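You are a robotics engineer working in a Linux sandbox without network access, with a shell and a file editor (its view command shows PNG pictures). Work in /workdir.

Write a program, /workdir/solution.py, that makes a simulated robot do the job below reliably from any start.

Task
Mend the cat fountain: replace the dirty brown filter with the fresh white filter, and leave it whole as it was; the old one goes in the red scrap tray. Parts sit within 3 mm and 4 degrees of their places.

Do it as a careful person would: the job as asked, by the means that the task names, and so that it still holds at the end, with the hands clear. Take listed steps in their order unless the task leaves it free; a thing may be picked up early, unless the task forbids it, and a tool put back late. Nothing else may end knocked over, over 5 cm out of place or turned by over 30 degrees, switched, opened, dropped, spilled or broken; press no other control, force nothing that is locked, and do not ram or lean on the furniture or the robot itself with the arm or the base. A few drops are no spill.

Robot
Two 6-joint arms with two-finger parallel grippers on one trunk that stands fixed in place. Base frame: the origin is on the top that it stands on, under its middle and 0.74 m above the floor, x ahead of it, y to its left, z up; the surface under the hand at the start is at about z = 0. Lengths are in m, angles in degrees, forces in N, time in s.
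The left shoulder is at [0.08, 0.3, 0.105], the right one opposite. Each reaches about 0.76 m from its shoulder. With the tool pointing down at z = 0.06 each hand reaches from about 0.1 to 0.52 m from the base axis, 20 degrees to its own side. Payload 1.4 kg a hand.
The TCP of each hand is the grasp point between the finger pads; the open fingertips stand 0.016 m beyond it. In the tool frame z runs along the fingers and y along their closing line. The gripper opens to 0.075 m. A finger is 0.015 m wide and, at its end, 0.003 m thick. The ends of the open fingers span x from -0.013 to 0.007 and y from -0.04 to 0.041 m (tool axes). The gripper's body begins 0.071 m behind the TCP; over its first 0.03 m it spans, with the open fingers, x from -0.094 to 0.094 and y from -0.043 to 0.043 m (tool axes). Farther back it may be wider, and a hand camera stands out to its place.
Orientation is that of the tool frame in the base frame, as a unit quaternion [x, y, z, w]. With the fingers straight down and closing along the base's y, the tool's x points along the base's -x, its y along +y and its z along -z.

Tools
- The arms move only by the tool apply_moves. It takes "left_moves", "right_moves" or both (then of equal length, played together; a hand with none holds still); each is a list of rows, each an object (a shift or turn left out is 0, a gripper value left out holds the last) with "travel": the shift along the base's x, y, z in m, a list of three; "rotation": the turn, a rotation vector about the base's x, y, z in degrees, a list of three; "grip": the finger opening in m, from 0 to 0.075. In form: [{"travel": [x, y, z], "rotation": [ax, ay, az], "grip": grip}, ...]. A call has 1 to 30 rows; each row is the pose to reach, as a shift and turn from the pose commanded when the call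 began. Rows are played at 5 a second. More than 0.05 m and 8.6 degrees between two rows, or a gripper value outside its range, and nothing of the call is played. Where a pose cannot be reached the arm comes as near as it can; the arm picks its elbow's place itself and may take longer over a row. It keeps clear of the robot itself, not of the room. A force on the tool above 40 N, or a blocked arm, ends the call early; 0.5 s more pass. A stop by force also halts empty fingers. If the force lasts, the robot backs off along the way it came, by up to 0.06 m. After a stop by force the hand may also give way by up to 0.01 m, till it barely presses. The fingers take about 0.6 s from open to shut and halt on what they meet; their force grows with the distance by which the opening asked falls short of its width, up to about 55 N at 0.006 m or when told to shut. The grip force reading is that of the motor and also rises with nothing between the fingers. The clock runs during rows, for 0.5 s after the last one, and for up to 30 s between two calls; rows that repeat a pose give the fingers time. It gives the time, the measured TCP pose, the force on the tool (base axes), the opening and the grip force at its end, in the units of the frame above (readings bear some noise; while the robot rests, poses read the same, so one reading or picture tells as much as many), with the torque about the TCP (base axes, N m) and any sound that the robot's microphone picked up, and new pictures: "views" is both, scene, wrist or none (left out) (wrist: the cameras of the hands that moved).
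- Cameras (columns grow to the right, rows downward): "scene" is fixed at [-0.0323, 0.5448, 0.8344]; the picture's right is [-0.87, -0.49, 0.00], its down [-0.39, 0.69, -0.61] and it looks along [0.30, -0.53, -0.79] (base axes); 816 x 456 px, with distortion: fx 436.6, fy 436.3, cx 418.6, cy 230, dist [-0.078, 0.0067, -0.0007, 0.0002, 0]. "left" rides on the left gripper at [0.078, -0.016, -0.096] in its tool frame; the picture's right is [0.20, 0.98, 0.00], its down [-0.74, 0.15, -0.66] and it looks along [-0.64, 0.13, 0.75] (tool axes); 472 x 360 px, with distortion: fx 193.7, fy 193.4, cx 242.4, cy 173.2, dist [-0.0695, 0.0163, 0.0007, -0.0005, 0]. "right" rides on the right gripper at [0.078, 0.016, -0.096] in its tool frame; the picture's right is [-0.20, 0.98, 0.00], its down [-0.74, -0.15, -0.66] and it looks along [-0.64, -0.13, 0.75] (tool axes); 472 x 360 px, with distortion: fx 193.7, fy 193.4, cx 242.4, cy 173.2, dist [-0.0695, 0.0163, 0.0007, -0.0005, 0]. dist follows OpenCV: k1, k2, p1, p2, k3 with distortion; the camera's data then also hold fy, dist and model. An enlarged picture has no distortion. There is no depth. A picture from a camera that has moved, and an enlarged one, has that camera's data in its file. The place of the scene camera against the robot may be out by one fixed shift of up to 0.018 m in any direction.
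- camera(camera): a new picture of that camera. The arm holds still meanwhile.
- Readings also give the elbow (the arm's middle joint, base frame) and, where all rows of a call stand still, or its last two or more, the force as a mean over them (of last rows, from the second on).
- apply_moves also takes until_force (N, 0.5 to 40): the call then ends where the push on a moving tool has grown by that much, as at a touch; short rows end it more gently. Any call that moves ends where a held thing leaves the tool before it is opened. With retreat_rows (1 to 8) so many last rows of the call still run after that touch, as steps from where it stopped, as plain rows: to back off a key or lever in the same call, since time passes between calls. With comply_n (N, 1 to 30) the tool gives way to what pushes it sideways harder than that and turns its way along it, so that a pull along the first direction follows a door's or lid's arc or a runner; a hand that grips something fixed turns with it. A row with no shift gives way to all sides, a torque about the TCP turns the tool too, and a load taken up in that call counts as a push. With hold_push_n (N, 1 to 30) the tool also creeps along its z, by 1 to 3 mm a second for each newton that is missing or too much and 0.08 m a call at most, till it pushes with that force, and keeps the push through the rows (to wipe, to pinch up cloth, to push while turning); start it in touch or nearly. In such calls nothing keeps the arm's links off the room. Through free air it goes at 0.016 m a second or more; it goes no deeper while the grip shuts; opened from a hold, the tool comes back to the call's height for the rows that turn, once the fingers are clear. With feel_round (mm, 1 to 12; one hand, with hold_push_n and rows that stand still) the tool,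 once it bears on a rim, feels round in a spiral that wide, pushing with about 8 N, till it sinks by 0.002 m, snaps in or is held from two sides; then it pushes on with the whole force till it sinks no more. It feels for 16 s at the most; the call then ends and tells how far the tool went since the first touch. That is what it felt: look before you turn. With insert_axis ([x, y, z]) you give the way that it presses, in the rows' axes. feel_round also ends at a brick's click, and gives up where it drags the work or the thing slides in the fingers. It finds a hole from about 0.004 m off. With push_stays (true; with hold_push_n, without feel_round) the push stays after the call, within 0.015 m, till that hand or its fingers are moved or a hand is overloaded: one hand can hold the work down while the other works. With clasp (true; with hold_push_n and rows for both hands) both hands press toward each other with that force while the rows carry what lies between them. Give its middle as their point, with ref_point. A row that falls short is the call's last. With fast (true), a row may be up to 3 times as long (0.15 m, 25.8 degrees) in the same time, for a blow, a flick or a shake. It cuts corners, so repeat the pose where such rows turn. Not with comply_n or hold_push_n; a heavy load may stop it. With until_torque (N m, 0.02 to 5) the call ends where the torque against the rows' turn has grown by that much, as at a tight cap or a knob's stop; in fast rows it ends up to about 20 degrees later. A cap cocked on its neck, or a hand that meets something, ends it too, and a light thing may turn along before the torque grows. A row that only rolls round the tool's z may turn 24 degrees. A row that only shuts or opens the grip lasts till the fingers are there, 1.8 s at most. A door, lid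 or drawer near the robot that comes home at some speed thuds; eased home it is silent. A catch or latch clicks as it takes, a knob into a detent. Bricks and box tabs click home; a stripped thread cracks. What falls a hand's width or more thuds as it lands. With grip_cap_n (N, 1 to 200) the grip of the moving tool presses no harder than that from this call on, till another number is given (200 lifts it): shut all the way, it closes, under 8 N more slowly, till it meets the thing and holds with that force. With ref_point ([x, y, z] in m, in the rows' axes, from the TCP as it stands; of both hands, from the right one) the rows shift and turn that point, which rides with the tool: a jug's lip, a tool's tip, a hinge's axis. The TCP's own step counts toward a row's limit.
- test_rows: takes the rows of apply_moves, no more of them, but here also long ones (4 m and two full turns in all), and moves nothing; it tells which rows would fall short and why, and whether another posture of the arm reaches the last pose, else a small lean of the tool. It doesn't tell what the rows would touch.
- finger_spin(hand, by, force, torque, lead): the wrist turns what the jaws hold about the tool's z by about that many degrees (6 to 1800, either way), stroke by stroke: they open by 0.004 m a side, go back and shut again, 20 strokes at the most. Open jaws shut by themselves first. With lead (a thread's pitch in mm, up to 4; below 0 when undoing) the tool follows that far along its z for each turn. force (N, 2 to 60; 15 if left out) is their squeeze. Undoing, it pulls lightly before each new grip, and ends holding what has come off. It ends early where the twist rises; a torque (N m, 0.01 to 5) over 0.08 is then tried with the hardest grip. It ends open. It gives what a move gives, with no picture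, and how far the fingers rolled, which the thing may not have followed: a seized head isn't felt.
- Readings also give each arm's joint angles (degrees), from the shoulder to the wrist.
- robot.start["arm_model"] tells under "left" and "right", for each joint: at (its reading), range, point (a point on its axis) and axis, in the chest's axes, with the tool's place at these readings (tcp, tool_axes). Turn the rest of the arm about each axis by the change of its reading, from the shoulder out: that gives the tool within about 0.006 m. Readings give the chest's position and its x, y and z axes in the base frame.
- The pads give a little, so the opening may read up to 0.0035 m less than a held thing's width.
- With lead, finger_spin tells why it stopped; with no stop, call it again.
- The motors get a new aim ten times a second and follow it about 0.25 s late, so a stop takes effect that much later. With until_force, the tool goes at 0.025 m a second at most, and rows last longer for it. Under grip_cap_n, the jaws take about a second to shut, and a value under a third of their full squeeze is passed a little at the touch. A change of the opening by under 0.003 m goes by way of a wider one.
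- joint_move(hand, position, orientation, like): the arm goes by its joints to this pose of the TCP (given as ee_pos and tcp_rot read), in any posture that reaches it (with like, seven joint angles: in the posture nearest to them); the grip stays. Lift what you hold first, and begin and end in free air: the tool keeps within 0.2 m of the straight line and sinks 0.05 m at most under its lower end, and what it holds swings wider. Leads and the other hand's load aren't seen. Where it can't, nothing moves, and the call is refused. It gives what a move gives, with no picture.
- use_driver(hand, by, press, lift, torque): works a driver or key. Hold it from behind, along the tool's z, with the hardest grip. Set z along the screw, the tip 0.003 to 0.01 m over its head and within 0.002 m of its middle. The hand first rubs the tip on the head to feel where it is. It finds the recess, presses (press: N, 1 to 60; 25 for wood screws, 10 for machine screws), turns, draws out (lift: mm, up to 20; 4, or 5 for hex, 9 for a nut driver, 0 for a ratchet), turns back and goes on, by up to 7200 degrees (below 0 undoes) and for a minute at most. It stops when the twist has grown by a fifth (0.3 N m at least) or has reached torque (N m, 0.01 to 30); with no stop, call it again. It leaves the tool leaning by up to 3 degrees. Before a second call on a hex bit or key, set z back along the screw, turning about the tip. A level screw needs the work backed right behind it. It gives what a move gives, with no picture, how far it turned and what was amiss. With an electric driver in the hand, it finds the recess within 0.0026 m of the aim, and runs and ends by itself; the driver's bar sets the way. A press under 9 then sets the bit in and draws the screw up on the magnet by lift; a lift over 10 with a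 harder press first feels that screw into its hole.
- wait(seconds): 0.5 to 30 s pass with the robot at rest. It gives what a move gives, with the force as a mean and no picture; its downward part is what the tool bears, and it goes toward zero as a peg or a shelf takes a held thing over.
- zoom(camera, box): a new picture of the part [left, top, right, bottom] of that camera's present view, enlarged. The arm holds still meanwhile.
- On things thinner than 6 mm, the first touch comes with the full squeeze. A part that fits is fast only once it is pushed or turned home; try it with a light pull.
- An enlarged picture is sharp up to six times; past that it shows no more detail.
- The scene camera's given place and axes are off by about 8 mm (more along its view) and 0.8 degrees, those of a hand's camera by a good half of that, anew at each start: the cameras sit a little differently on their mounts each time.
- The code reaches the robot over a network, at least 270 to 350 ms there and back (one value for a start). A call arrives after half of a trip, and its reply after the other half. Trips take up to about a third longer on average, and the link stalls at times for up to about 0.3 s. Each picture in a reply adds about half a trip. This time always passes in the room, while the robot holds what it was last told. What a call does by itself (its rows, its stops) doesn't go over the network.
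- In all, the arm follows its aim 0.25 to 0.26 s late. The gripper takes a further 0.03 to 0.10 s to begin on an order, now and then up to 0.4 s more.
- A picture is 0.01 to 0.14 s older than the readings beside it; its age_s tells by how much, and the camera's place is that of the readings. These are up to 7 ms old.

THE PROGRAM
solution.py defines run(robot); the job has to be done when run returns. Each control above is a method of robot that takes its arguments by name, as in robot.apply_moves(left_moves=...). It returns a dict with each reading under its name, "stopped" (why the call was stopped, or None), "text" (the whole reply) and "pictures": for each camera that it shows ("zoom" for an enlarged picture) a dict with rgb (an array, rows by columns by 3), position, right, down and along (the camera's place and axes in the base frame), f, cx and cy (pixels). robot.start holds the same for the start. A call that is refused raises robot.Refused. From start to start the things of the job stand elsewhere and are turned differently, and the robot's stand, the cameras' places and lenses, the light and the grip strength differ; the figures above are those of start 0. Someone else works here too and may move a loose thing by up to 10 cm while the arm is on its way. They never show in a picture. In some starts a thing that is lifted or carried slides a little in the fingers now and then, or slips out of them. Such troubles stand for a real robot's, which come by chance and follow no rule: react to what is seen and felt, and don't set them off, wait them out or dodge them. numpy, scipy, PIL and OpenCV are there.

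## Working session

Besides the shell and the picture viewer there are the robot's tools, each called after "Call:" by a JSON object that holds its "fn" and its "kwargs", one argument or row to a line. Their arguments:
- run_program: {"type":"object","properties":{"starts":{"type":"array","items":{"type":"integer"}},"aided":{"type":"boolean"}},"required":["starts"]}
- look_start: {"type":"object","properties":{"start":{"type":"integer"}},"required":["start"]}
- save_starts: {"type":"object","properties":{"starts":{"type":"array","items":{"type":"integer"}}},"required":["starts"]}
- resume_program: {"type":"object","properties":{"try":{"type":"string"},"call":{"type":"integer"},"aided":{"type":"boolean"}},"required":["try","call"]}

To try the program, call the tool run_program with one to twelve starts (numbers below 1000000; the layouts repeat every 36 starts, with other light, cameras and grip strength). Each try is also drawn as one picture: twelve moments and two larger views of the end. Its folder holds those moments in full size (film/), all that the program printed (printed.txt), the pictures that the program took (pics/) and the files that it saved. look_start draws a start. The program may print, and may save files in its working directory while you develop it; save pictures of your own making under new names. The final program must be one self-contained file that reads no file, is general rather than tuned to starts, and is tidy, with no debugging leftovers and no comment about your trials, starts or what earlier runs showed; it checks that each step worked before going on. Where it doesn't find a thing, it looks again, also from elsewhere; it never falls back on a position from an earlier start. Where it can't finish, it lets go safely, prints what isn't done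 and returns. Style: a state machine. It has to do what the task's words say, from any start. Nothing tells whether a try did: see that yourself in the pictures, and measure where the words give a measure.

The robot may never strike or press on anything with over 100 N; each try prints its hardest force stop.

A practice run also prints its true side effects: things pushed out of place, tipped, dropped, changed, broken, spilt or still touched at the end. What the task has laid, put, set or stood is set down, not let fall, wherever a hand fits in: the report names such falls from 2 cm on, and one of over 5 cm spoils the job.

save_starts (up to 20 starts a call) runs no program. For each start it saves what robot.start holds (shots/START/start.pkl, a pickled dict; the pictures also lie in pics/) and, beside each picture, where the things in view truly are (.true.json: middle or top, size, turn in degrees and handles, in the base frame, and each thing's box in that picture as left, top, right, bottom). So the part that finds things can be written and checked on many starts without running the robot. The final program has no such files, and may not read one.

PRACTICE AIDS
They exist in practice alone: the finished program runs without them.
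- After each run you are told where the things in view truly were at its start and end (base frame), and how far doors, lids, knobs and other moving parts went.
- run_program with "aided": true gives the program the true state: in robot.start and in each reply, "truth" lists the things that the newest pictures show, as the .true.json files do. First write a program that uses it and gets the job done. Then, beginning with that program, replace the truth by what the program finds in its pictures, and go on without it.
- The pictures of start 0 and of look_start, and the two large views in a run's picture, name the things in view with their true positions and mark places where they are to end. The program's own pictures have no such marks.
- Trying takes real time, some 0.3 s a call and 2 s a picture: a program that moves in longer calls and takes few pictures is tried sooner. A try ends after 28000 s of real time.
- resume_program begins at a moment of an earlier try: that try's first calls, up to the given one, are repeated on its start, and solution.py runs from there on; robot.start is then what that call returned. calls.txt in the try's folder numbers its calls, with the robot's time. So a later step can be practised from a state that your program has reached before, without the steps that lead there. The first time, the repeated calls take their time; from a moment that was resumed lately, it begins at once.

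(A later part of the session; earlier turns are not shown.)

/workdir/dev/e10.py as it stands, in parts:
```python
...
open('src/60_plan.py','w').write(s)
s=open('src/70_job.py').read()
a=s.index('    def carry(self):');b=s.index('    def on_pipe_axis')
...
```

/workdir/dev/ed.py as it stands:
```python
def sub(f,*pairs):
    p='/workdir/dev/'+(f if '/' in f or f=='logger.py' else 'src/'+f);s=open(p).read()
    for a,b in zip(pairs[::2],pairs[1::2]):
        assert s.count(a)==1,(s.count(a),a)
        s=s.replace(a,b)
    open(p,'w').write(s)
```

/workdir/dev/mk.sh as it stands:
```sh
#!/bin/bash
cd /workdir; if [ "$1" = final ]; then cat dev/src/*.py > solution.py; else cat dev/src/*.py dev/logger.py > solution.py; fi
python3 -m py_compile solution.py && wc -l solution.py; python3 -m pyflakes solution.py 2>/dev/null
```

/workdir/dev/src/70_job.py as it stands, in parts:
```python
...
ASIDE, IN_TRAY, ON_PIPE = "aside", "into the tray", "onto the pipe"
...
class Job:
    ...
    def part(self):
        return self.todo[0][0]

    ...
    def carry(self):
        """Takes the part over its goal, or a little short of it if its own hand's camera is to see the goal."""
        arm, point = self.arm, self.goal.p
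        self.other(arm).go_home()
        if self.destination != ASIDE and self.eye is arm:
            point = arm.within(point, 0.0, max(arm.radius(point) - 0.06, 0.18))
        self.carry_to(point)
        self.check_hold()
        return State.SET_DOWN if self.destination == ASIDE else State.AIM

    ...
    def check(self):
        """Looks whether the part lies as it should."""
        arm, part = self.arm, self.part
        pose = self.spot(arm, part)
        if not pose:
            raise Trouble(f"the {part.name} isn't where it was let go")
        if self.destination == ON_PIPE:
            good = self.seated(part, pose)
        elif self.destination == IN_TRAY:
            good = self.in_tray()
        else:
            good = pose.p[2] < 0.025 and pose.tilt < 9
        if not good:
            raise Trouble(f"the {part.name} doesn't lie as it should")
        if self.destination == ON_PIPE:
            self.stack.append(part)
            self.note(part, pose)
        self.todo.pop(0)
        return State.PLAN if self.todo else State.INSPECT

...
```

View /workdir/dev/a.jpg

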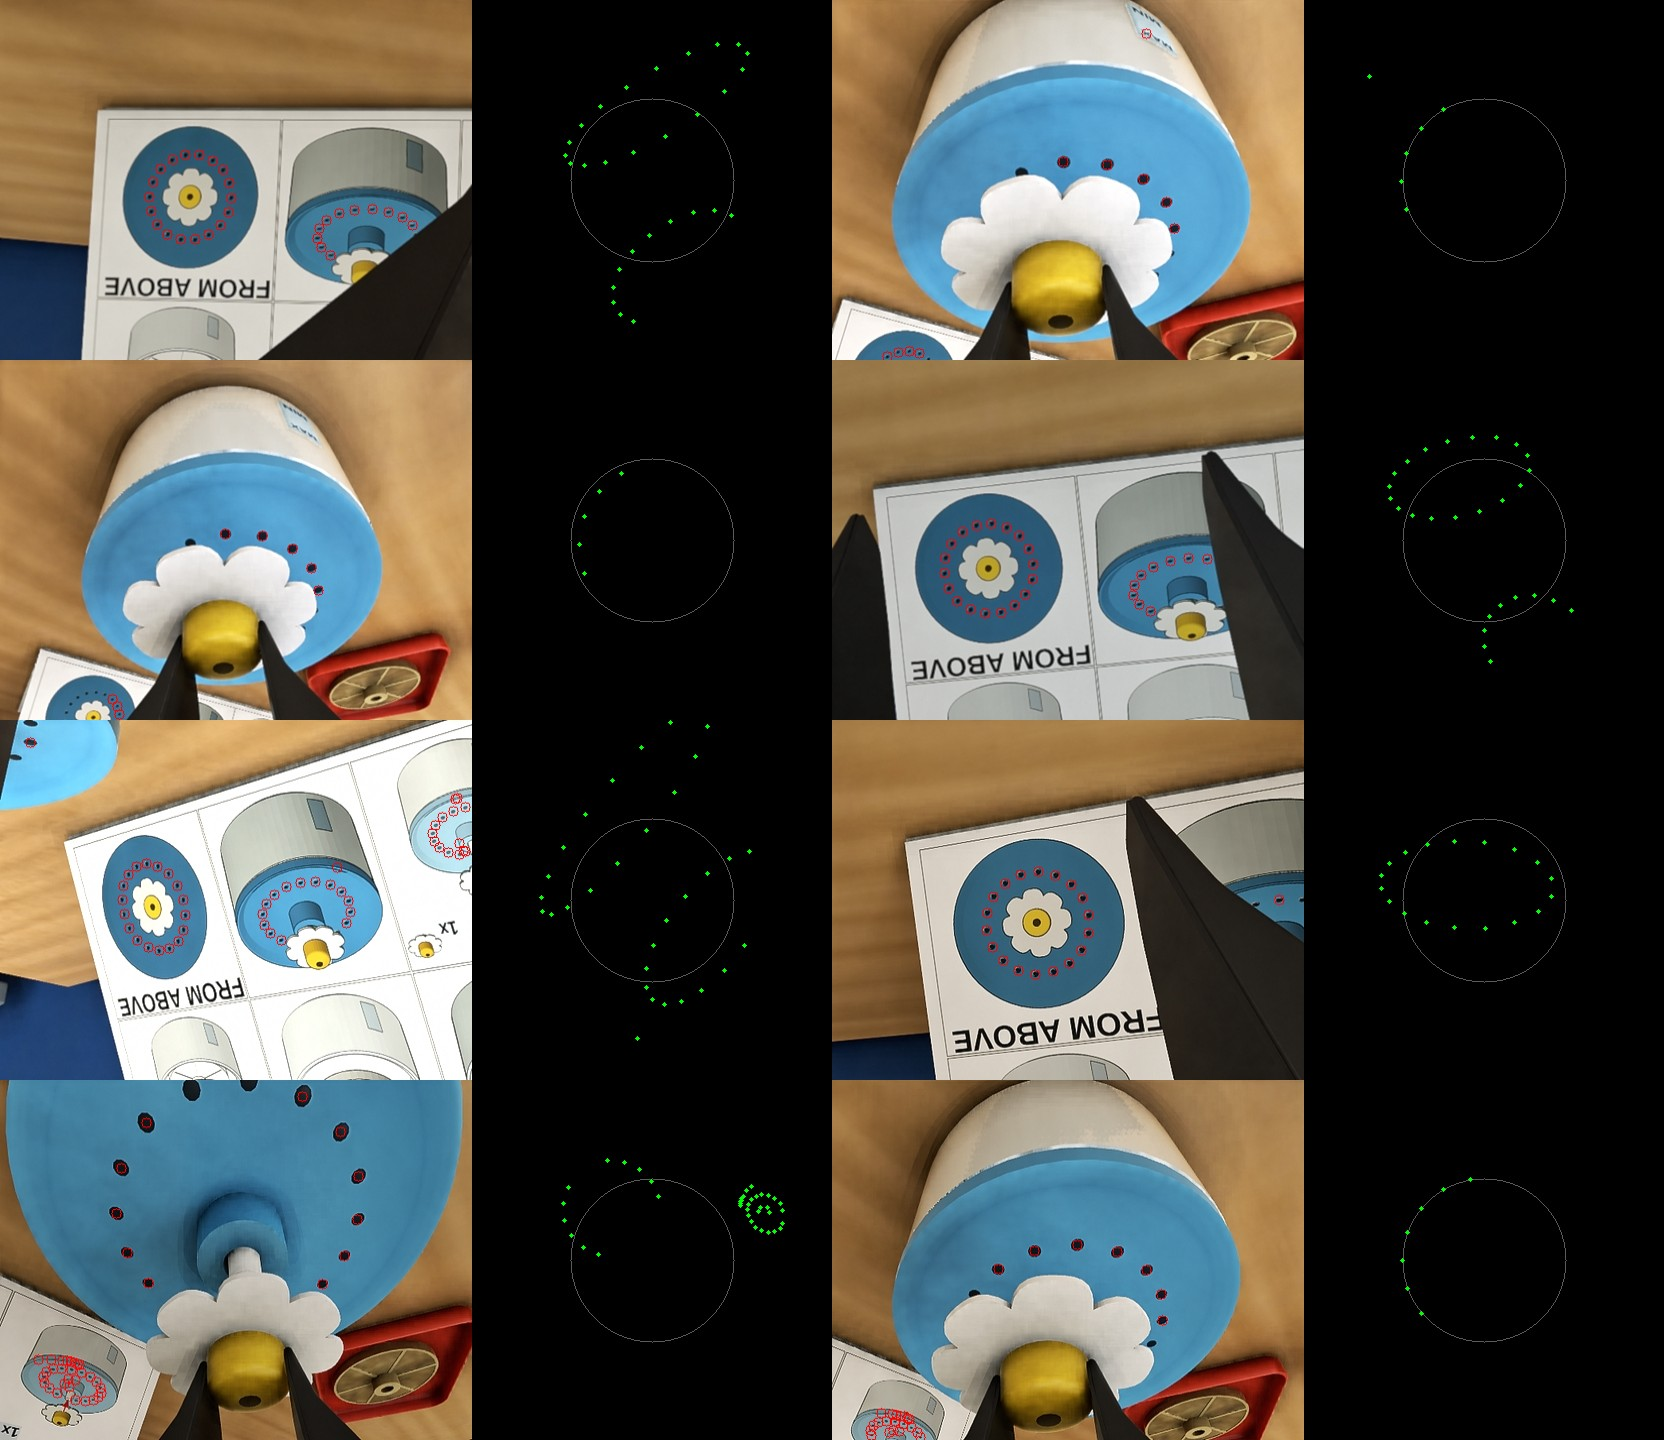

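```bash
cd /workdir/dev; python3 - <<'EOF'
from ed import sub
sub('70_job.py','''        """Takes the part over its goal, or a little short of it if its own hand's camera is to see the goal."""''','''        """Takes the part over its goal; short of the tray, so that the camera sees past the part."""''',
'''        if self.destination != ASIDE and self.eye is arm:''','''        if self.destination == IN_TRAY:''')
EOF
./mk.sh
```

```text
1477 solution.py
```

Call:
{"fn": "run_program", "kwargs": {
  "starts": [31,12,32,44,41,61,64,56,65,69,71,49],
  "aided": true
}}

```text
start 31: the program ran to its end; ended at 427 s after 260 calls; force stops 0; side effects: filter old is still touched; picture: runs/013_start31/film.png
truly, at the start (base frame, m): fountain basin middle [0.374, 0.211, 0.063], turned -120.0 degrees; fresh white filter middle [0.208, 0.078, 0.013], turned -139.0 degrees; blue fountain dish middle [0.374, 0.211, 0.095], turned -120.0 degrees; daisy spout middle [0.374, 0.211, 0.13], turned -120.0 degrees; scrap tray top [0.518, 0.462, 0.004], turned -158.0 degrees; red scrap tray middle [0.518, 0.462, 0.013], turned -158.0 degrees; leaflet middle [0.677, 0.094, 0.133], turned -148.0 degrees
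truly, at the end (base frame, m): fountain basin middle [0.374, 0.211, 0.063], turned -120.0 degrees; fresh white filter middle [0.208, 0.078, 0.013], turned -139.0 degrees; blue fountain dish middle [0.287, 0.465, 0.015], turned -68.0 degrees; daisy spout middle [0.142, -0.088, 0.018], turned 177.0 degrees; dirty brown filter middle [0.6, 0.334, 0.017], turned -92.0 degrees; scrap tray top [0.571, 0.327, 0.004], turned -166.0 degrees; red scrap tray middle [0.571, 0.327, 0.013], turned -166.0 degrees; leaflet middle [0.677, 0.094, 0.133], turned -148.0 degrees
AIM: the tray isn't where it was
AIM: the tray isn't where it was
AIM: the tray isn't where it was
CHECK: the dirty filter doesn't lie as it should
FIND: the left arm doesn't reach so far
FIND: the left arm doesn't reach so far
FIND: the left arm doesn't reach so far
FIND: the left arm doesn't reach so far
Not done: dirty filter into the tray; fresh filter onto the pipe; dish onto the pipe; daisy onto the pipe

start 12: the program ran to its end; ended at 559 s after 314 calls; force stops 0; side effects: none; picture: runs/013_start12/film.png
truly, at the start (base frame, m): fountain basin middle [0.2, 0.092, 0.063], turned -119.0 degrees; fresh white filter middle [0.168, -0.152, 0.013], turned 149.0 degrees; blue fountain dish middle [0.2, 0.092, 0.095], turned -119.0 degrees; daisy spout middle [0.2, 0.092, 0.13], turned -119.0 degrees; scrap tray top [0.251, 0.393, 0.004], turned -112.0 degrees; red scrap tray middle [0.251, 0.393, 0.013], turned -112.0 degrees; leaflet middle [0.535, 0.126, 0.133], turned -93.0 degrees
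truly, at the end (base frame, m): fountain basin middle [0.2, 0.092, 0.063], turned -119.0 degrees; fresh white filter middle [0.165, -0.153, 0.013], turned 149.0 degrees; blue fountain dish middle [0.176, 0.663, 0.015], turned 17.0 degrees; daisy spout middle [0.326, 0.567, 0.018], turned -11.0 degrees; dirty brown filter middle [0.251, 0.395, 0.017], turned -30.0 degrees; scrap tray top [0.251, 0.394, 0.004], turned -112.0 degrees; red scrap tray middle [0.251, 0.394, 0.013], turned -112.0 degrees; leaflet middle [0.535, 0.126, 0.133], turned -93.0 degrees
AIM: the tray isn't where it was
AIM: the tray isn't where it was
AIM: the tray isn't where it was
AIM: the left arm was stopped (it fell short)
AIM: the left arm was stopped (it fell short)
AIM: the left arm was stopped (it fell short)
AIM: the left arm was stopped (it fell short)
AIM: the left arm was stopped (it fell short)
AIM: the left arm was stopped (it fell short)
AIM: the left arm was stopped (it fell short)
AIM: the left arm was stopped (it fell short)
Not done: fresh filter onto the pipe; dish onto the pipe; daisy onto the pipe

start 32: the program ran to its end; ended at 497 s after 255 calls; force stops 0; side effects: none; picture: runs/013_start32/film.png
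truly, at the start (base frame, m): fountain basin middle [0.356, 0.193, 0.063], turned -84.0 degrees; fresh white filter middle [0.132, 0.12, 0.013], turned -115.0 degrees; blue fountain dish middle [0.356, 0.193, 0.095], turned -84.0 degrees; daisy spout middle [0.356, 0.193, 0.13], turned -84.0 degrees; scrap tray top [0.237, 0.442, 0.004], turned -100.0 degrees; red scrap tray middle [0.237, 0.442, 0.013], turned -100.0 degrees; leaflet middle [0.613, 0.109, 0.133], turned -90.0 degrees
truly, at the end (base frame, m): fountain basin middle [0.356, 0.193, 0.063], turned -84.0 degrees; blue fountain dish middle [0.04, 0.627, 0.015], turned 26.0 degrees; daisy spout middle [0.256, 0.664, 0.018], turned -4.0 degrees; dirty brown filter middle [0.242, 0.441, 0.017], turned -4.0 degrees; scrap tray top [0.237, 0.442, 0.004], turned -100.0 degrees; red scrap tray middle [0.237, 0.442, 0.013], turned -100.0 degrees; leaflet middle [0.613, 0.109, 0.133], turned -90.0 degrees
AIM: the tray isn't where it was
AIM: the tray isn't where it was
AIM: the tray isn't where it was
AIM: the tray isn't where it was
AIM: the tray isn't where it was
AIM: the tray isn't where it was
AIM: the tray isn't where it was
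AIM: the tray isn't where it was
Not done: dirty filter into the tray; fresh filter onto the pipe; dish onto the pipe; daisy onto the pipe

start 44: the program ran to its end; ended at 643 s after 373 calls; force stops 0; side effects: none; picture: runs/013_start44/film.png
truly, at the start (base frame, m): fountain basin middle [0.219, -0.166, 0.063], turned -100.0 degrees; fresh white filter middle [0.245, -0.423, 0.013], turned 38.0 degrees; blue fountain dish middle [0.219, -0.166, 0.095], turned -100.0 degrees; daisy spout middle [0.219, -0.166, 0.13], turned -100.0 degrees; scrap tray top [0.18, 0.071, 0.004], turned -105.0 degrees; leaflet middle [0.582, -0.255, 0.133], turned -96.0 degrees; can of pet food middle [0.65, 0.38, 0.055], turned -82.0 degrees; red scrap tray middle [0.18, 0.071, 0.013], turned -105.0 degrees
truly, at the end (base frame, m): fountain basin middle [0.219, -0.166, 0.063], turned -100.0 degrees; fresh white filter middle [0.219, -0.166, 0.069], turned 138.0 degrees; blue fountain dish middle [0.22, -0.165, 0.095], turned -99.0 degrees; daisy spout middle [0.219, -0.166, 0.13], turned -100.0 degrees; dirty brown filter middle [0.182, 0.077, 0.017], turned -70.0 degrees; scrap tray top [0.18, 0.071, 0.004], turned -105.0 degrees; red scrap tray middle [0.18, 0.071, 0.013], turned -105.0 degrees; leaflet middle [0.582, -0.255, 0.133], turned -96.0 degrees
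The fountain is whole, with the fresh filter in it; the dirty one lies in the tray.

start 41: the program ran to its end; ended at 450 s after 254 calls; force stops 0; side effects: none; picture: runs/013_start41/film.png
truly, at the start (base frame, m): fountain basin middle [0.255, -0.065, 0.063], turned -85.0 degrees; fresh white filter middle [0.285, -0.424, 0.013], turned 66.0 degrees; blue fountain dish middle [0.255, -0.065, 0.095], turned -85.0 degrees; daisy spout middle [0.255, -0.065, 0.13], turned -85.0 degrees; scrap tray top [0.296, 0.152, 0.004], turned -95.0 degrees; leaflet middle [0.526, -0.139, 0.133], turned -88.0 degrees; red scrap tray middle [0.296, 0.152, 0.013], turned -95.0 degrees; can of pet food middle [0.65, 0.48, 0.055], turned -82.0 degrees
truly, at the end (base frame, m): fountain basin middle [0.255, -0.065, 0.063], turned -85.0 degrees; fresh white filter middle [0.285, -0.424, 0.013], turned 66.0 degrees; blue fountain dish middle [0.117, -0.595, 0.015], turned 144.0 degrees; daisy spout middle [0.341, -0.295, 0.018], turned -136.0 degrees; dirty brown filter middle [0.3, 0.153, 0.017], turned -35.0 degrees; red scrap tray middle [0.296, 0.152, 0.013], turned -95.0 degrees; leaflet middle [0.526, -0.139, 0.133], turned -88.0 degrees
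AIM: the tray isn't where it was
AIM: the tray isn't where it was
AIM: the tray isn't where it was
AIM: the tray isn't where it was
AIM: the tray isn't where it was
AIM: the tray isn't where it was
AIM: the tray isn't where it was
AIM: the tray isn't where it was
Not done: dirty filter into the tray; fresh filter onto the pipe; dish onto the pipe; daisy onto the pipe

start 61: the program ran to its end; ended at 626 s after 444 calls; force stops 0; side effects: none; picture: runs/013_start61/film.png
truly, at the start (base frame, m): fountain basin middle [0.232, -0.036, 0.063], turned -121.0 degrees; fresh white filter middle [0.233, -0.311, 0.013], turned 73.0 degrees; blue fountain dish middle [0.232, -0.036, 0.095], turned -121.0 degrees; daisy spout middle [0.232, -0.036, 0.13], turned -121.0 degrees; scrap tray top [0.289, 0.228, 0.004], turned -117.0 degrees; red scrap tray middle [0.289, 0.228, 0.013], turned -117.0 degrees; leaflet middle [0.482, -0.131, 0.133], turned -94.0 degrees; can of pet food middle [0.55, 0.58, 0.055], turned -82.0 degrees
truly, at the end (base frame, m): fountain basin middle [0.232, -0.036, 0.063], turned -121.0 degrees; blue fountain dish middle [0.233, -0.036, 0.095], turned -121.0 degrees; dirty brown filter middle [0.29, 0.23, 0.017], turned -74.0 degrees; scrap tray top [0.289, 0.228, 0.004], turned -117.0 degrees; red scrap tray middle [0.289, 0.228, 0.013], turned -117.0 degrees; leaflet middle [0.482, -0.131, 0.133], turned -94.0 degrees; can of pet food middle [0.55, 0.58, 0.055], turned -82.0 degrees
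The fountain is whole, with the fresh filter in it; the dirty one lies in the tray.

start 64: the program ran to its end; ended at 580 s after 381 calls; force stops 0; side effects: none; picture: runs/013_start64/film.png
truly, at the start (base frame, m): fountain basin middle [0.245, 0.063, 0.063], turned -82.0 degrees; fresh white filter middle [0.228, -0.143, 0.013], turned -12.0 degrees; blue fountain dish middle [0.245, 0.063, 0.095], turned -82.0 degrees; daisy spout middle [0.245, 0.063, 0.13], turned -82.0 degrees; scrap tray top [0.283, 0.281, 0.004], turned -87.0 degrees; red scrap tray middle [0.283, 0.281, 0.013], turned -87.0 degrees; leaflet middle [0.539, 0.157, 0.133], turned -97.0 degrees; can of pet food middle [0.65, 0.63, 0.055], turned -82.0 degrees
truly, at the end (base frame, m): fountain basin middle [0.245, 0.063, 0.063], turned -82.0 degrees; blue fountain dish middle [0.245, 0.061, 0.095], turned -83.0 degrees; daisy spout middle [0.245, 0.063, 0.13], turned -82.0 degrees; dirty brown filter middle [0.284, 0.281, 0.017], turned -34.0 degrees; scrap tray top [0.283, 0.281, 0.004], turned -87.0 degrees; red scrap tray middle [0.283, 0.281, 0.013], turned -87.0 degrees; leaflet middle [0.539, 0.157, 0.133], turned -97.0 degrees
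The fountain is whole, with the fresh filter in it; the dirty one lies in the tray.

start 56: the program ran to its end; ended at 552 s after 353 calls; force stops 0; side effects: none; picture: runs/013_start56/film.png
truly, at the start (base frame, m): fountain basin middle [0.318, -0.077, 0.063], turned -107.0 degrees; fresh white filter middle [0.333, -0.327, 0.013], turned -39.0 degrees; blue fountain dish middle [0.318, -0.077, 0.095], turned -107.0 degrees; daisy spout middle [0.318, -0.077, 0.13], turned -107.0 degrees; scrap tray top [0.329, 0.294, 0.004], turned -90.0 degrees; red scrap tray middle [0.329, 0.294, 0.013], turned -90.0 degrees; leaflet middle [0.607, 0.063, 0.133], turned -92.0 degrees; can of pet food middle [0.65, 0.58, 0.055], turned -82.0 degrees
truly, at the end (base frame, m): fountain basin middle [0.318, -0.077, 0.063], turned -107.0 degrees; fresh white filter middle [0.318, -0.077, 0.069], turned 10.0 degrees; blue fountain dish middle [0.249, -0.525, 0.015], turned 163.0 degrees; daisy spout middle [0.055, -0.61, 0.018], turned 123.0 degrees; dirty brown filter middle [0.33, 0.296, 0.017], turned -53.0 degrees; scrap tray top [0.329, 0.294, 0.004], turned -90.0 degrees; red scrap tray middle [0.329, 0.294, 0.013], turned -90.0 degrees; leaflet middle [0.607, 0.063, 0.133], turned -92.0 degrees
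CHECK: the fresh filter isn't where it was let go
APPROACH: the fresh filter isn't where it was
APPROACH: the fresh filter isn't where it was
APPROACH: the fresh filter isn't where it was
GRASP: the fresh filter has moved
GRASP: the fresh filter has moved
APPROACH: the fresh filter isn't where it was
GRASP: the fresh filter has moved
Not done: fresh filter onto the pipe; dish onto the pipe; daisy onto the pipe

start 65: the program ran to its end; ended at 713 s after 454 calls; force stops 0; side effects: none; picture: runs/013_start65/film.png
truly, at the start (base frame, m): fountain basin middle [0.314, 0.013, 0.063], turned -92.0 degrees; fresh white filter middle [0.439, -0.253, 0.013], turned -3.0 degrees; blue fountain dish middle [0.314, 0.013, 0.095], turned -92.0 degrees; daisy spout middle [0.314, 0.013, 0.13], turned -92.0 degrees; scrap tray top [0.274, 0.334, 0.004], turned -68.0 degrees; red scrap tray middle [0.274, 0.334, 0.013], turned -68.0 degrees; leaflet middle [0.582, 0.161, 0.133], turned -105.0 degrees; can of pet food middle [0.65, 0.63, 0.055], turned -82.0 degrees
truly, at the end (base frame, m): fountain basin middle [0.314, 0.013, 0.063], turned -92.0 degrees; blue fountain dish middle [0.315, 0.012, 0.095], turned -92.0 degrees; daisy spout middle [0.314, 0.013, 0.13], turned -93.0 degrees; dirty brown filter middle [0.274, 0.336, 0.017], turned -31.0 degrees; scrap tray top [0.275, 0.334, 0.004], turned -69.0 degrees; red scrap tray middle [0.275, 0.334, 0.013], turned -69.0 degrees; leaflet middle [0.582, 0.161, 0.133], turned -105.0 degrees
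AIM: the tray isn't where it was
AIM: the tray isn't where it was
AIM: the tray isn't where it was
AIM: the tray isn't where it was
AIM: the tray isn't where it was
LIFT: the right arm was stopped (stopped in row 16 (right hand): the held thing left the tool; the commanded pose is now the measured one)
LIFT: the fresh filter slipped out of the fingers
The fountain is whole, with the fresh filter in it; the dirty one lies in the tray.

start 69: the program ran to its end; ended at 665 s after 448 calls; force stops 0; side effects: none; picture: runs/013_start69/film.png
truly, at the start (base frame, m): fountain basin middle [0.214, -0.001, 0.063], turned -58.0 degrees; fresh white filter middle [0.226, -0.246, 0.013], turned -114.0 degrees; blue fountain dish middle [0.214, -0.001, 0.095], turned -58.0 degrees; daisy spout middle [0.214, -0.001, 0.13], turned -58.0 degrees; red scrap tray middle [0.256, 0.264, 0.013], turned -74.0 degrees; leaflet middle [0.564, -0.104, 0.133], turned -72.0 degrees; can of pet food middle [0.65, 0.58, 0.055], turned -82.0 degrees
truly, at the end (base frame, m): fountain basin middle [0.214, -0.001, 0.063], turned -58.0 degrees; blue fountain dish middle [0.214, -0.001, 0.095], turned -59.0 degrees; daisy spout middle [0.214, -0.001, 0.13], turned -59.0 degrees; dirty brown filter middle [0.258, 0.264, 0.017], turned 9.0 degrees; scrap tray top [0.256, 0.264, 0.004], turned -74.0 degrees; red scrap tray middle [0.256, 0.264, 0.013], turned -74.0 degrees; leaflet middle [0.564, -0.104, 0.133], turned -72.0 degrees
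AIM: the tray isn't where it was
The fountain is whole, with the fresh filter in it; the dirty one lies in the tray.

start 71: the program ran to its end; ended at 516 s after 271 calls; force stops 0; side effects: none; picture: runs/013_start71/film.png
truly, at the start (base frame, m): fountain basin middle [0.238, 0.007, 0.063], turned -97.0 degrees; fresh white filter middle [0.241, -0.275, 0.013], turned 66.0 degrees; blue fountain dish middle [0.238, 0.007, 0.095], turned -97.0 degrees; daisy spout middle [0.238, 0.007, 0.13], turned -97.0 degrees; scrap tray top [0.243, 0.252, 0.004], turned -97.0 degrees; red scrap tray middle [0.243, 0.252, 0.013], turned -97.0 degrees; leaflet middle [0.527, 0.064, 0.133], turned -98.0 degrees; can of pet food middle [0.65, 0.58, 0.055], turned -82.0 degrees
truly, at the end (base frame, m): fountain basin middle [0.238, 0.007, 0.063], turned -97.0 degrees; fresh white filter middle [0.241, -0.275, 0.013], turned 66.0 degrees; blue fountain dish middle [0.298, 0.5, 0.015], turned 8.0 degrees; daisy spout middle [0.102, 0.597, 0.018], turned 62.0 degrees; dirty brown filter middle [0.248, 0.256, 0.017], turned -64.0 degrees; scrap tray top [0.243, 0.252, 0.004], turned -97.0 degrees; red scrap tray middle [0.243, 0.252, 0.013], turned -97.0 degrees; leaflet middle [0.527, 0.064, 0.133], turned -98.0 degrees
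AIM: the tray isn't where it was
AIM: the tray isn't where it was
AIM: the tray isn't where it was
AIM: the tray isn't where it was
AIM: the tray isn't where it was
AIM: the tray isn't where it was
AIM: the tray isn't where it was
AIM: the tray isn't where it was
Not done: dirty filter into the tray; fresh filter onto the pipe; dish onto the pipe; daisy onto the pipe

start 49: the program ran to its end; ended at 600 s after 369 calls; force stops 0; side effects: none; picture: runs/013_start49/film.png
truly, at the start (base frame, m): fountain basin middle [0.341, 0.009, 0.063], turned -59.0 degrees; fresh white filter middle [0.252, -0.223, 0.013], turned -69.0 degrees; blue fountain dish middle [0.341, 0.009, 0.095], turned -59.0 degrees; daisy spout middle [0.341, 0.009, 0.13], turned -59.0 degrees; scrap tray top [0.275, 0.26, 0.004], turned -102.0 degrees; red scrap tray middle [0.275, 0.26, 0.013], turned -102.0 degrees; leaflet middle [0.615, 0.083, 0.133], turned -87.0 degrees; can of pet food middle [0.65, 0.58, 0.055], turned -82.0 degrees
truly, at the end (base frame, m): fountain basin middle [0.341, 0.009, 0.063], turned -59.0 degrees; blue fountain dish middle [0.34, 0.008, 0.095], turned -59.0 degrees; daisy spout middle [0.341, 0.009, 0.13], turned -60.0 degrees; dirty brown filter middle [0.275, 0.261, 0.017], turned -25.0 degrees; scrap tray top [0.275, 0.26, 0.004], turned -102.0 degrees; red scrap tray middle [0.275, 0.26, 0.013], turned -102.0 degrees
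The fountain is whole, with the fresh filter in it; the dirty one lies in the tray.
```

```bash
cd /workdir/runs; grep -A75 -m1 "^CARRY ('dirty" 013_start31/log.txt | cut -c1-190; echo; grep -A9 -m1 "^AIM ('fresh" 013_start12/log.txt | cut -c1-250; echo;  grep -A16 -m1 "^CHECK ('fresh" 013_start56/log.txt | cut -c1-190; echo; grep -A12 -m1 "^AIM ('dirty" 013_start41/log.txt | cut -c1-190
```

```text
CARRY ('dirty filter', 'into the tray')  call 172 t=274
   #56 l dirty filter: [466.5 434.2 141.4] tilt 0.2 yaw 34.0 d=[-0.4 -0.5 -0.2]  [true [465, 444] z 139 tilt 1 yaw -84.0]
AIM ('dirty filter', 'into the tray')  call 174 t=278
   #57 l tray: None guess [524.9 450.1  -0.1]  [true [518, 462] z 0 tilt 0 yaw -158.0]
   #57 l tray~: None guess [524.9 450.1  -0.1]  [true [518, 462] z 0 tilt 0 yaw -158.0]
   #59 r tray: [524.5 454.6  -4. ] tilt 0.2 yaw 20.6 d=[-0.4  4.6 -3.9]  [true [518, 462] z 0 tilt 0 yaw -158.0]
  TROUBLE Trouble("the tray isn't where it was")
LIFT ('dirty filter', 'into the tray')  call 179 t=288
   #60 l dirty filter: [239.  299.1 139.2] tilt 0.8 yaw 34.3 d=[ 0.6 -0.2  0. ]  [true [240, 304] z 138 tilt 1 yaw -83.0]
CARRY ('dirty filter', 'into the tray')  call 181 t=290
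   #61 l dirty filter: [468.4 433.3 132.9] tilt 1.0 yaw 34.2 d=[-0.3 -0.8 -0.1]  [true [467, 444] z 130 tilt 1 yaw -84.0]
AIM ('dirty filter', 'into the tray')  call 184 t=298
   #62 l tray: None guess [524.5 454.6  -4. ]  [true [518, 462] z 0 tilt 0 yaw -158.0]
   #62 l tray~: None guess [524.5 454.6  -4. ]  [true [518, 462] z 0 tilt 0 yaw -158.0]
   #64 r tray: [524.7 455.4  -3.6] tilt 0.1 yaw 20.4 d=[0.2 0.7 0.4]  [true [518, 462] z 0 tilt 0 yaw -158.0]
  TROUBLE Trouble("the tray isn't where it was")
LIFT ('dirty filter', 'into the tray')  call 190 t=310
   #65 l dirty filter: [239.9 299.5 140.3] tilt 0.6 yaw 33.6 d=[ 0.4 -0.3 -0. ]  [true [241, 305] z 140 tilt 1 yaw -84.0]
CARRY ('dirty filter', 'into the tray')  call 192 t=312
   #66 l dirty filter: [465.1 432.8 132.3] tilt 0.8 yaw 33.8 d=[-0.4 -0.3 -0.2]  [true [464, 443] z 130 tilt 1 yaw -84.0]
AIM ('dirty filter', 'into the tray')  call 195 t=320
   #67 l tray: None guess [524.7 455.4  -3.6]  [true [518, 462] z 0 tilt 0 yaw -158.0]
   #67 l tray~: None guess [524.7 455.4  -3.6]  [true [518, 462] z 0 tilt 0 yaw -158.0]
   #69 r tray: [525.3 455.6  -3.2] tilt 0.1 yaw 20.4 d=[0.6 0.2 0.4]  [true [518, 462] z 0 tilt 0 yaw -158.0]
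  TROUBLE Trouble("the tray isn't where it was")
LIFT ('dirty filter', 'into the tray')  call 201 t=332
   #70 l dirty filter: [238.9 300.3 137.7] tilt 0.2 yaw 34.2 d=[ 0.2 -0.6 -0.1]  [true [240, 306] z 138 tilt 0 yaw -84.0]
CARRY ('dirty filter', 'into the tray')  call 203 t=334
   #71 l dirty filter: [466.4 436.8 131.8] tilt 1.6 yaw 34.0 d=[-0.4 -0.4  0.2]  [true [466, 447] z 127 tilt 2 yaw -84.0]
AIM ('dirty filter', 'into the tray')  call 206 t=342
   #72 l tray: None guess [525.3 455.6  -3.2]  [true [518, 462] z 0 tilt 0 yaw -158.0]
   #72 l tray~: [521.  459.9  -4.2] tilt 0.1 yaw 110.2 d=[-4.4  4.4 -1. ]  [true [518, 462] z 0 tilt 0 yaw -158.0]
   #73 l dirty filter: [521.7 460.1 133.6] tilt 0.9 yaw 33.9 d=[-0.2 -0.7 -0.3]  [true [519, 472] z 129 tilt 2 yaw -84.0]
SET_DOWN ('dirty filter', 'into the tray')  call 209 t=346
   #74 l dirty filter: [520.1 459.5  47.2] tilt 0.8 yaw 34.0 d=[1.  0.2 1.5]  [true [518, 473] z 42 tilt 1 yaw -84.0]
   lower r=0.48: False off [-2.3 -2.7 -3.7] lags [-2.2, 0.6, -3.7]
   lower r=0.48: True off [-0.7  0.5 40.9] lags [-0.1, 4.5, 9.4, 14.3, 19.5]
   #75 l dirty filter: [520.4 460.5   6.2] tilt 0.7 yaw 34.3 d=[-0.7 -0.5 -0. ]  [true [519, 472] z 4 tilt 0 yaw -84.0]
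   #76 l tray: [553.1 463.9  -6.3] tilt 0.5 yaw 110.3 d=[32.1  4.  -2.1]  [true [519, 462] z 0 tilt 0 yaw -158.0]
   lower r=0.51: True off [ 4.6  1.9 40.8] lags [2.6, 3.8, 9.8, 14.4, 18.9, 24.0]
   #77 l dirty filter: [557.5 466.3   6.2] tilt 0.5 yaw 34.1 d=[-0.5 -0.5  0.1]  [true [556, 479] z 4 tilt 0 yaw -84.0]
   #78 l tray: [559.  467.8  -6.2] tilt 0.6 yaw 109.8 d=[6.  3.9 0.1]  [true [527, 466] z 0 tilt 0 yaw -158.0]
   lower r=0.52: True off [ 8.1  4.  40.9] lags [3.1, 2.6, 7.9, 12.8, 18.2, 23.6]
   #79 l dirty filter: [567.8 471.9   5.9] tilt 0.5 yaw 35.0 d=[-0.8 -0.4 -0.5]  [true [566, 484] z 4 tilt 0 yaw -84.0]
RELEASE ('dirty filter', 'into the tray')  call 248 t=403
   grip 0.0505 -> 0.0502
CHECK ('dirty filter', 'into the tray')  call 251 t=409
   #80 l dirty filter: [568.1 472.1   7. ] tilt 0.7 yaw 34.1 d=[ 0.4 -0.1  0.4]  [true [566, 484] z 4 tilt 0 yaw -84.0]
   #81 l tray: [573.2 472.9 -15.8] tilt 0.8 yaw 109.5 d=[14.2  5.1 -9.6]  [true [537, 472] z 0 tilt 0 yaw -158.0]
   #82 l dirty filter: [570.7 471.    8.2] tilt 0.7 yaw 34.0 d=[ 2.6 -1.1  1.2]  [true [566, 484] z 4 tilt 0 yaw -84.0]
  TROUBLE Trouble("the dirty filter doesn't lie as it should")
FIND ('dirty filter', 'into the tray')  call 255 t=413
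   grip 0.0505 -> 0.0502
  TROUBLE Trouble("the left arm doesn't reach so far")
FIND ('dirty filter', 'into the tray')  call 256 t=416
   grip 0.0505 -> 0.0502
  TROUBLE Trouble("the left arm doesn't reach so far")
FIND ('dirty filter', 'into the tray')  call 257 t=418
   grip 0.0505 -> 0.0502
  TROUBLE Trouble("the left arm doesn't reach so far")
FIND ('dirty filter', 'into the tray')  call 258 t=420
   grip 0.0505 -> 0.0502
  TROUBLE Trouble("the left arm doesn't reach so far")
GIVE_UP ('dirty filter', 'into the tray')  call 259 t=421
END call 260 t=427 pictures 83

AIM ('fresh filter', 'onto the pipe')  call 256 t=444
   watch left [-16.1   5.4  26. ] gap 0.037
   !! apply_moves None | left hand out of reach, approached as far as the arm can: row 7 (row 7: the arm would meet the other arm; short by 0.004 m and 1.0 degrees) | None
  TROUBLE Trouble('the left arm was stopped (it fell short)')
LIFT ('fresh filter', 'onto the pipe')  call 257 t=448
   #88 r fresh filter: [182.2  96.8 142.1] tilt 0.2 yaw 1.8 d=[-0.9  1.   0.3]  [true [196, 91] z 141 tilt 0 yaw 178.0]
CARRY ('fresh filter', 'onto the pipe')  call 259 t=450
   #89 r fresh filter: [182.   96.9 142.1] tilt 0.3 yaw 1.8 d=[-0.2  0.1  0. ]  [true [195, 91] z 141 tilt 0 yaw 178.0]
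AIM ('fresh filter', 'onto the pipe')  call 261 t=453
   watch left [-16.1   5.4  26. ] gap 0.037

CHECK ('fresh filter', 'onto the pipe')  call 233 t=391
   #75 r fresh filter: None guess [320.6 -78.6  57.1]  [true [318, -77] z 56 tilt 0 yaw 9.0]
   #75 r fresh filter~: None guess [320.6 -78.6  57.1]  [true [318, -77] z 56 tilt 0 yaw 9.0]
   #77 r fresh filter~: None guess [324. -76.  56.]  [true [318, -77] z 56 tilt 0 yaw 9.0]
   #78 r fresh filter~: None guess [ 284. -104.   90.]  [true [318, -77] z 56 tilt 0 yaw 9.0]
  TROUBLE Trouble("the fresh filter isn't where it was let go")
FIND ('fresh filter', 'onto the pipe')  call 237 t=391
   grip 0.0505 -> 0.0505
   #79 r fresh filter: [322.  -78.6  55.4] tilt 0.7 yaw 69.0 d=[ 1.4  0.  -1.7]  [true [318, -77] z 56 tilt 0 yaw 9.0]
PLAN ('fresh filter', 'onto the pipe')  call 241 t=400
   plan right ('lean 15', '[321.  -80.5  56. ] tilt 0.0 yaw 71.1', 'r 0.34 0.34')
APPROACH ('fresh filter', 'onto the pipe')  call 242 t=400
   #80 r fresh filter: None guess [322.  -78.6  55.4]  [true [318, -77] z 56 tilt 0 yaw 9.0]
   #80 r fresh filter~: None guess [322.  -78.6  55.4]  [true [318, -77] z 56 tilt 0 yaw 9.0]
   #82 r fresh filter~: None guess [320. -76.  56.]  [true [318, -77] z 56 tilt 0 yaw 9.0]
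   #83 r fresh filter~: None guess [288. -96.  90.]  [true [318, -77] z 56 tilt 0 yaw 9.0]
  TROUBLE Trouble("the fresh filter isn't where it was")

AIM ('dirty filter', 'into the tray')  call 159 t=267
   #51 l tray: None guess [302.  152.6  -5.6]  [true [296, 152] z 0 tilt 0 yaw -95.0]
   #51 l tray~: None guess [302.  152.6  -5.6]  [true [296, 152] z 0 tilt 0 yaw -95.0]
   #53 r tray: [300.3 150.8   3.2] tilt 1.6 yaw 83.9 d=[-1.7 -1.8  8.8]  [true [296, 152] z 0 tilt 0 yaw -95.0]
  TROUBLE Trouble("the tray isn't where it was")
LIFT ('dirty filter', 'into the tray')  call 164 t=276
   #54 l dirty filter: [238.7 299.6 140.8] tilt 0.1 yaw 4.4 d=[-0.3 -0.4  0.1]  [true [229, 302] z 143 tilt 1 yaw -57.0]
CARRY ('dirty filter', 'into the tray')  call 166 t=278
   #55 l dirty filter: [247.1 183.7 133.6] tilt 1.7 yaw 3.8 d=[-0.3 -0.1  0.3]  [true [240, 189] z 134 tilt 1 yaw -57.0]
AIM ('dirty filter', 'into the tray')  call 169 t=286
   #56 l tray: None guess [300.3 150.8   3.2]  [true [296, 152] z 0 tilt 0 yaw -95.0]
   #56 l tray~: None guess [300.3 150.8   3.2]  [true [296, 152] z 0 tilt 0 yaw -95.0]
   #58 r tray: [300.1 150.6   3.6] tilt 1.8 yaw 83.9 d=[-0.2 -0.2  0.3]  [true [296, 152] z 0 tilt 0 yaw -95.0]
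```

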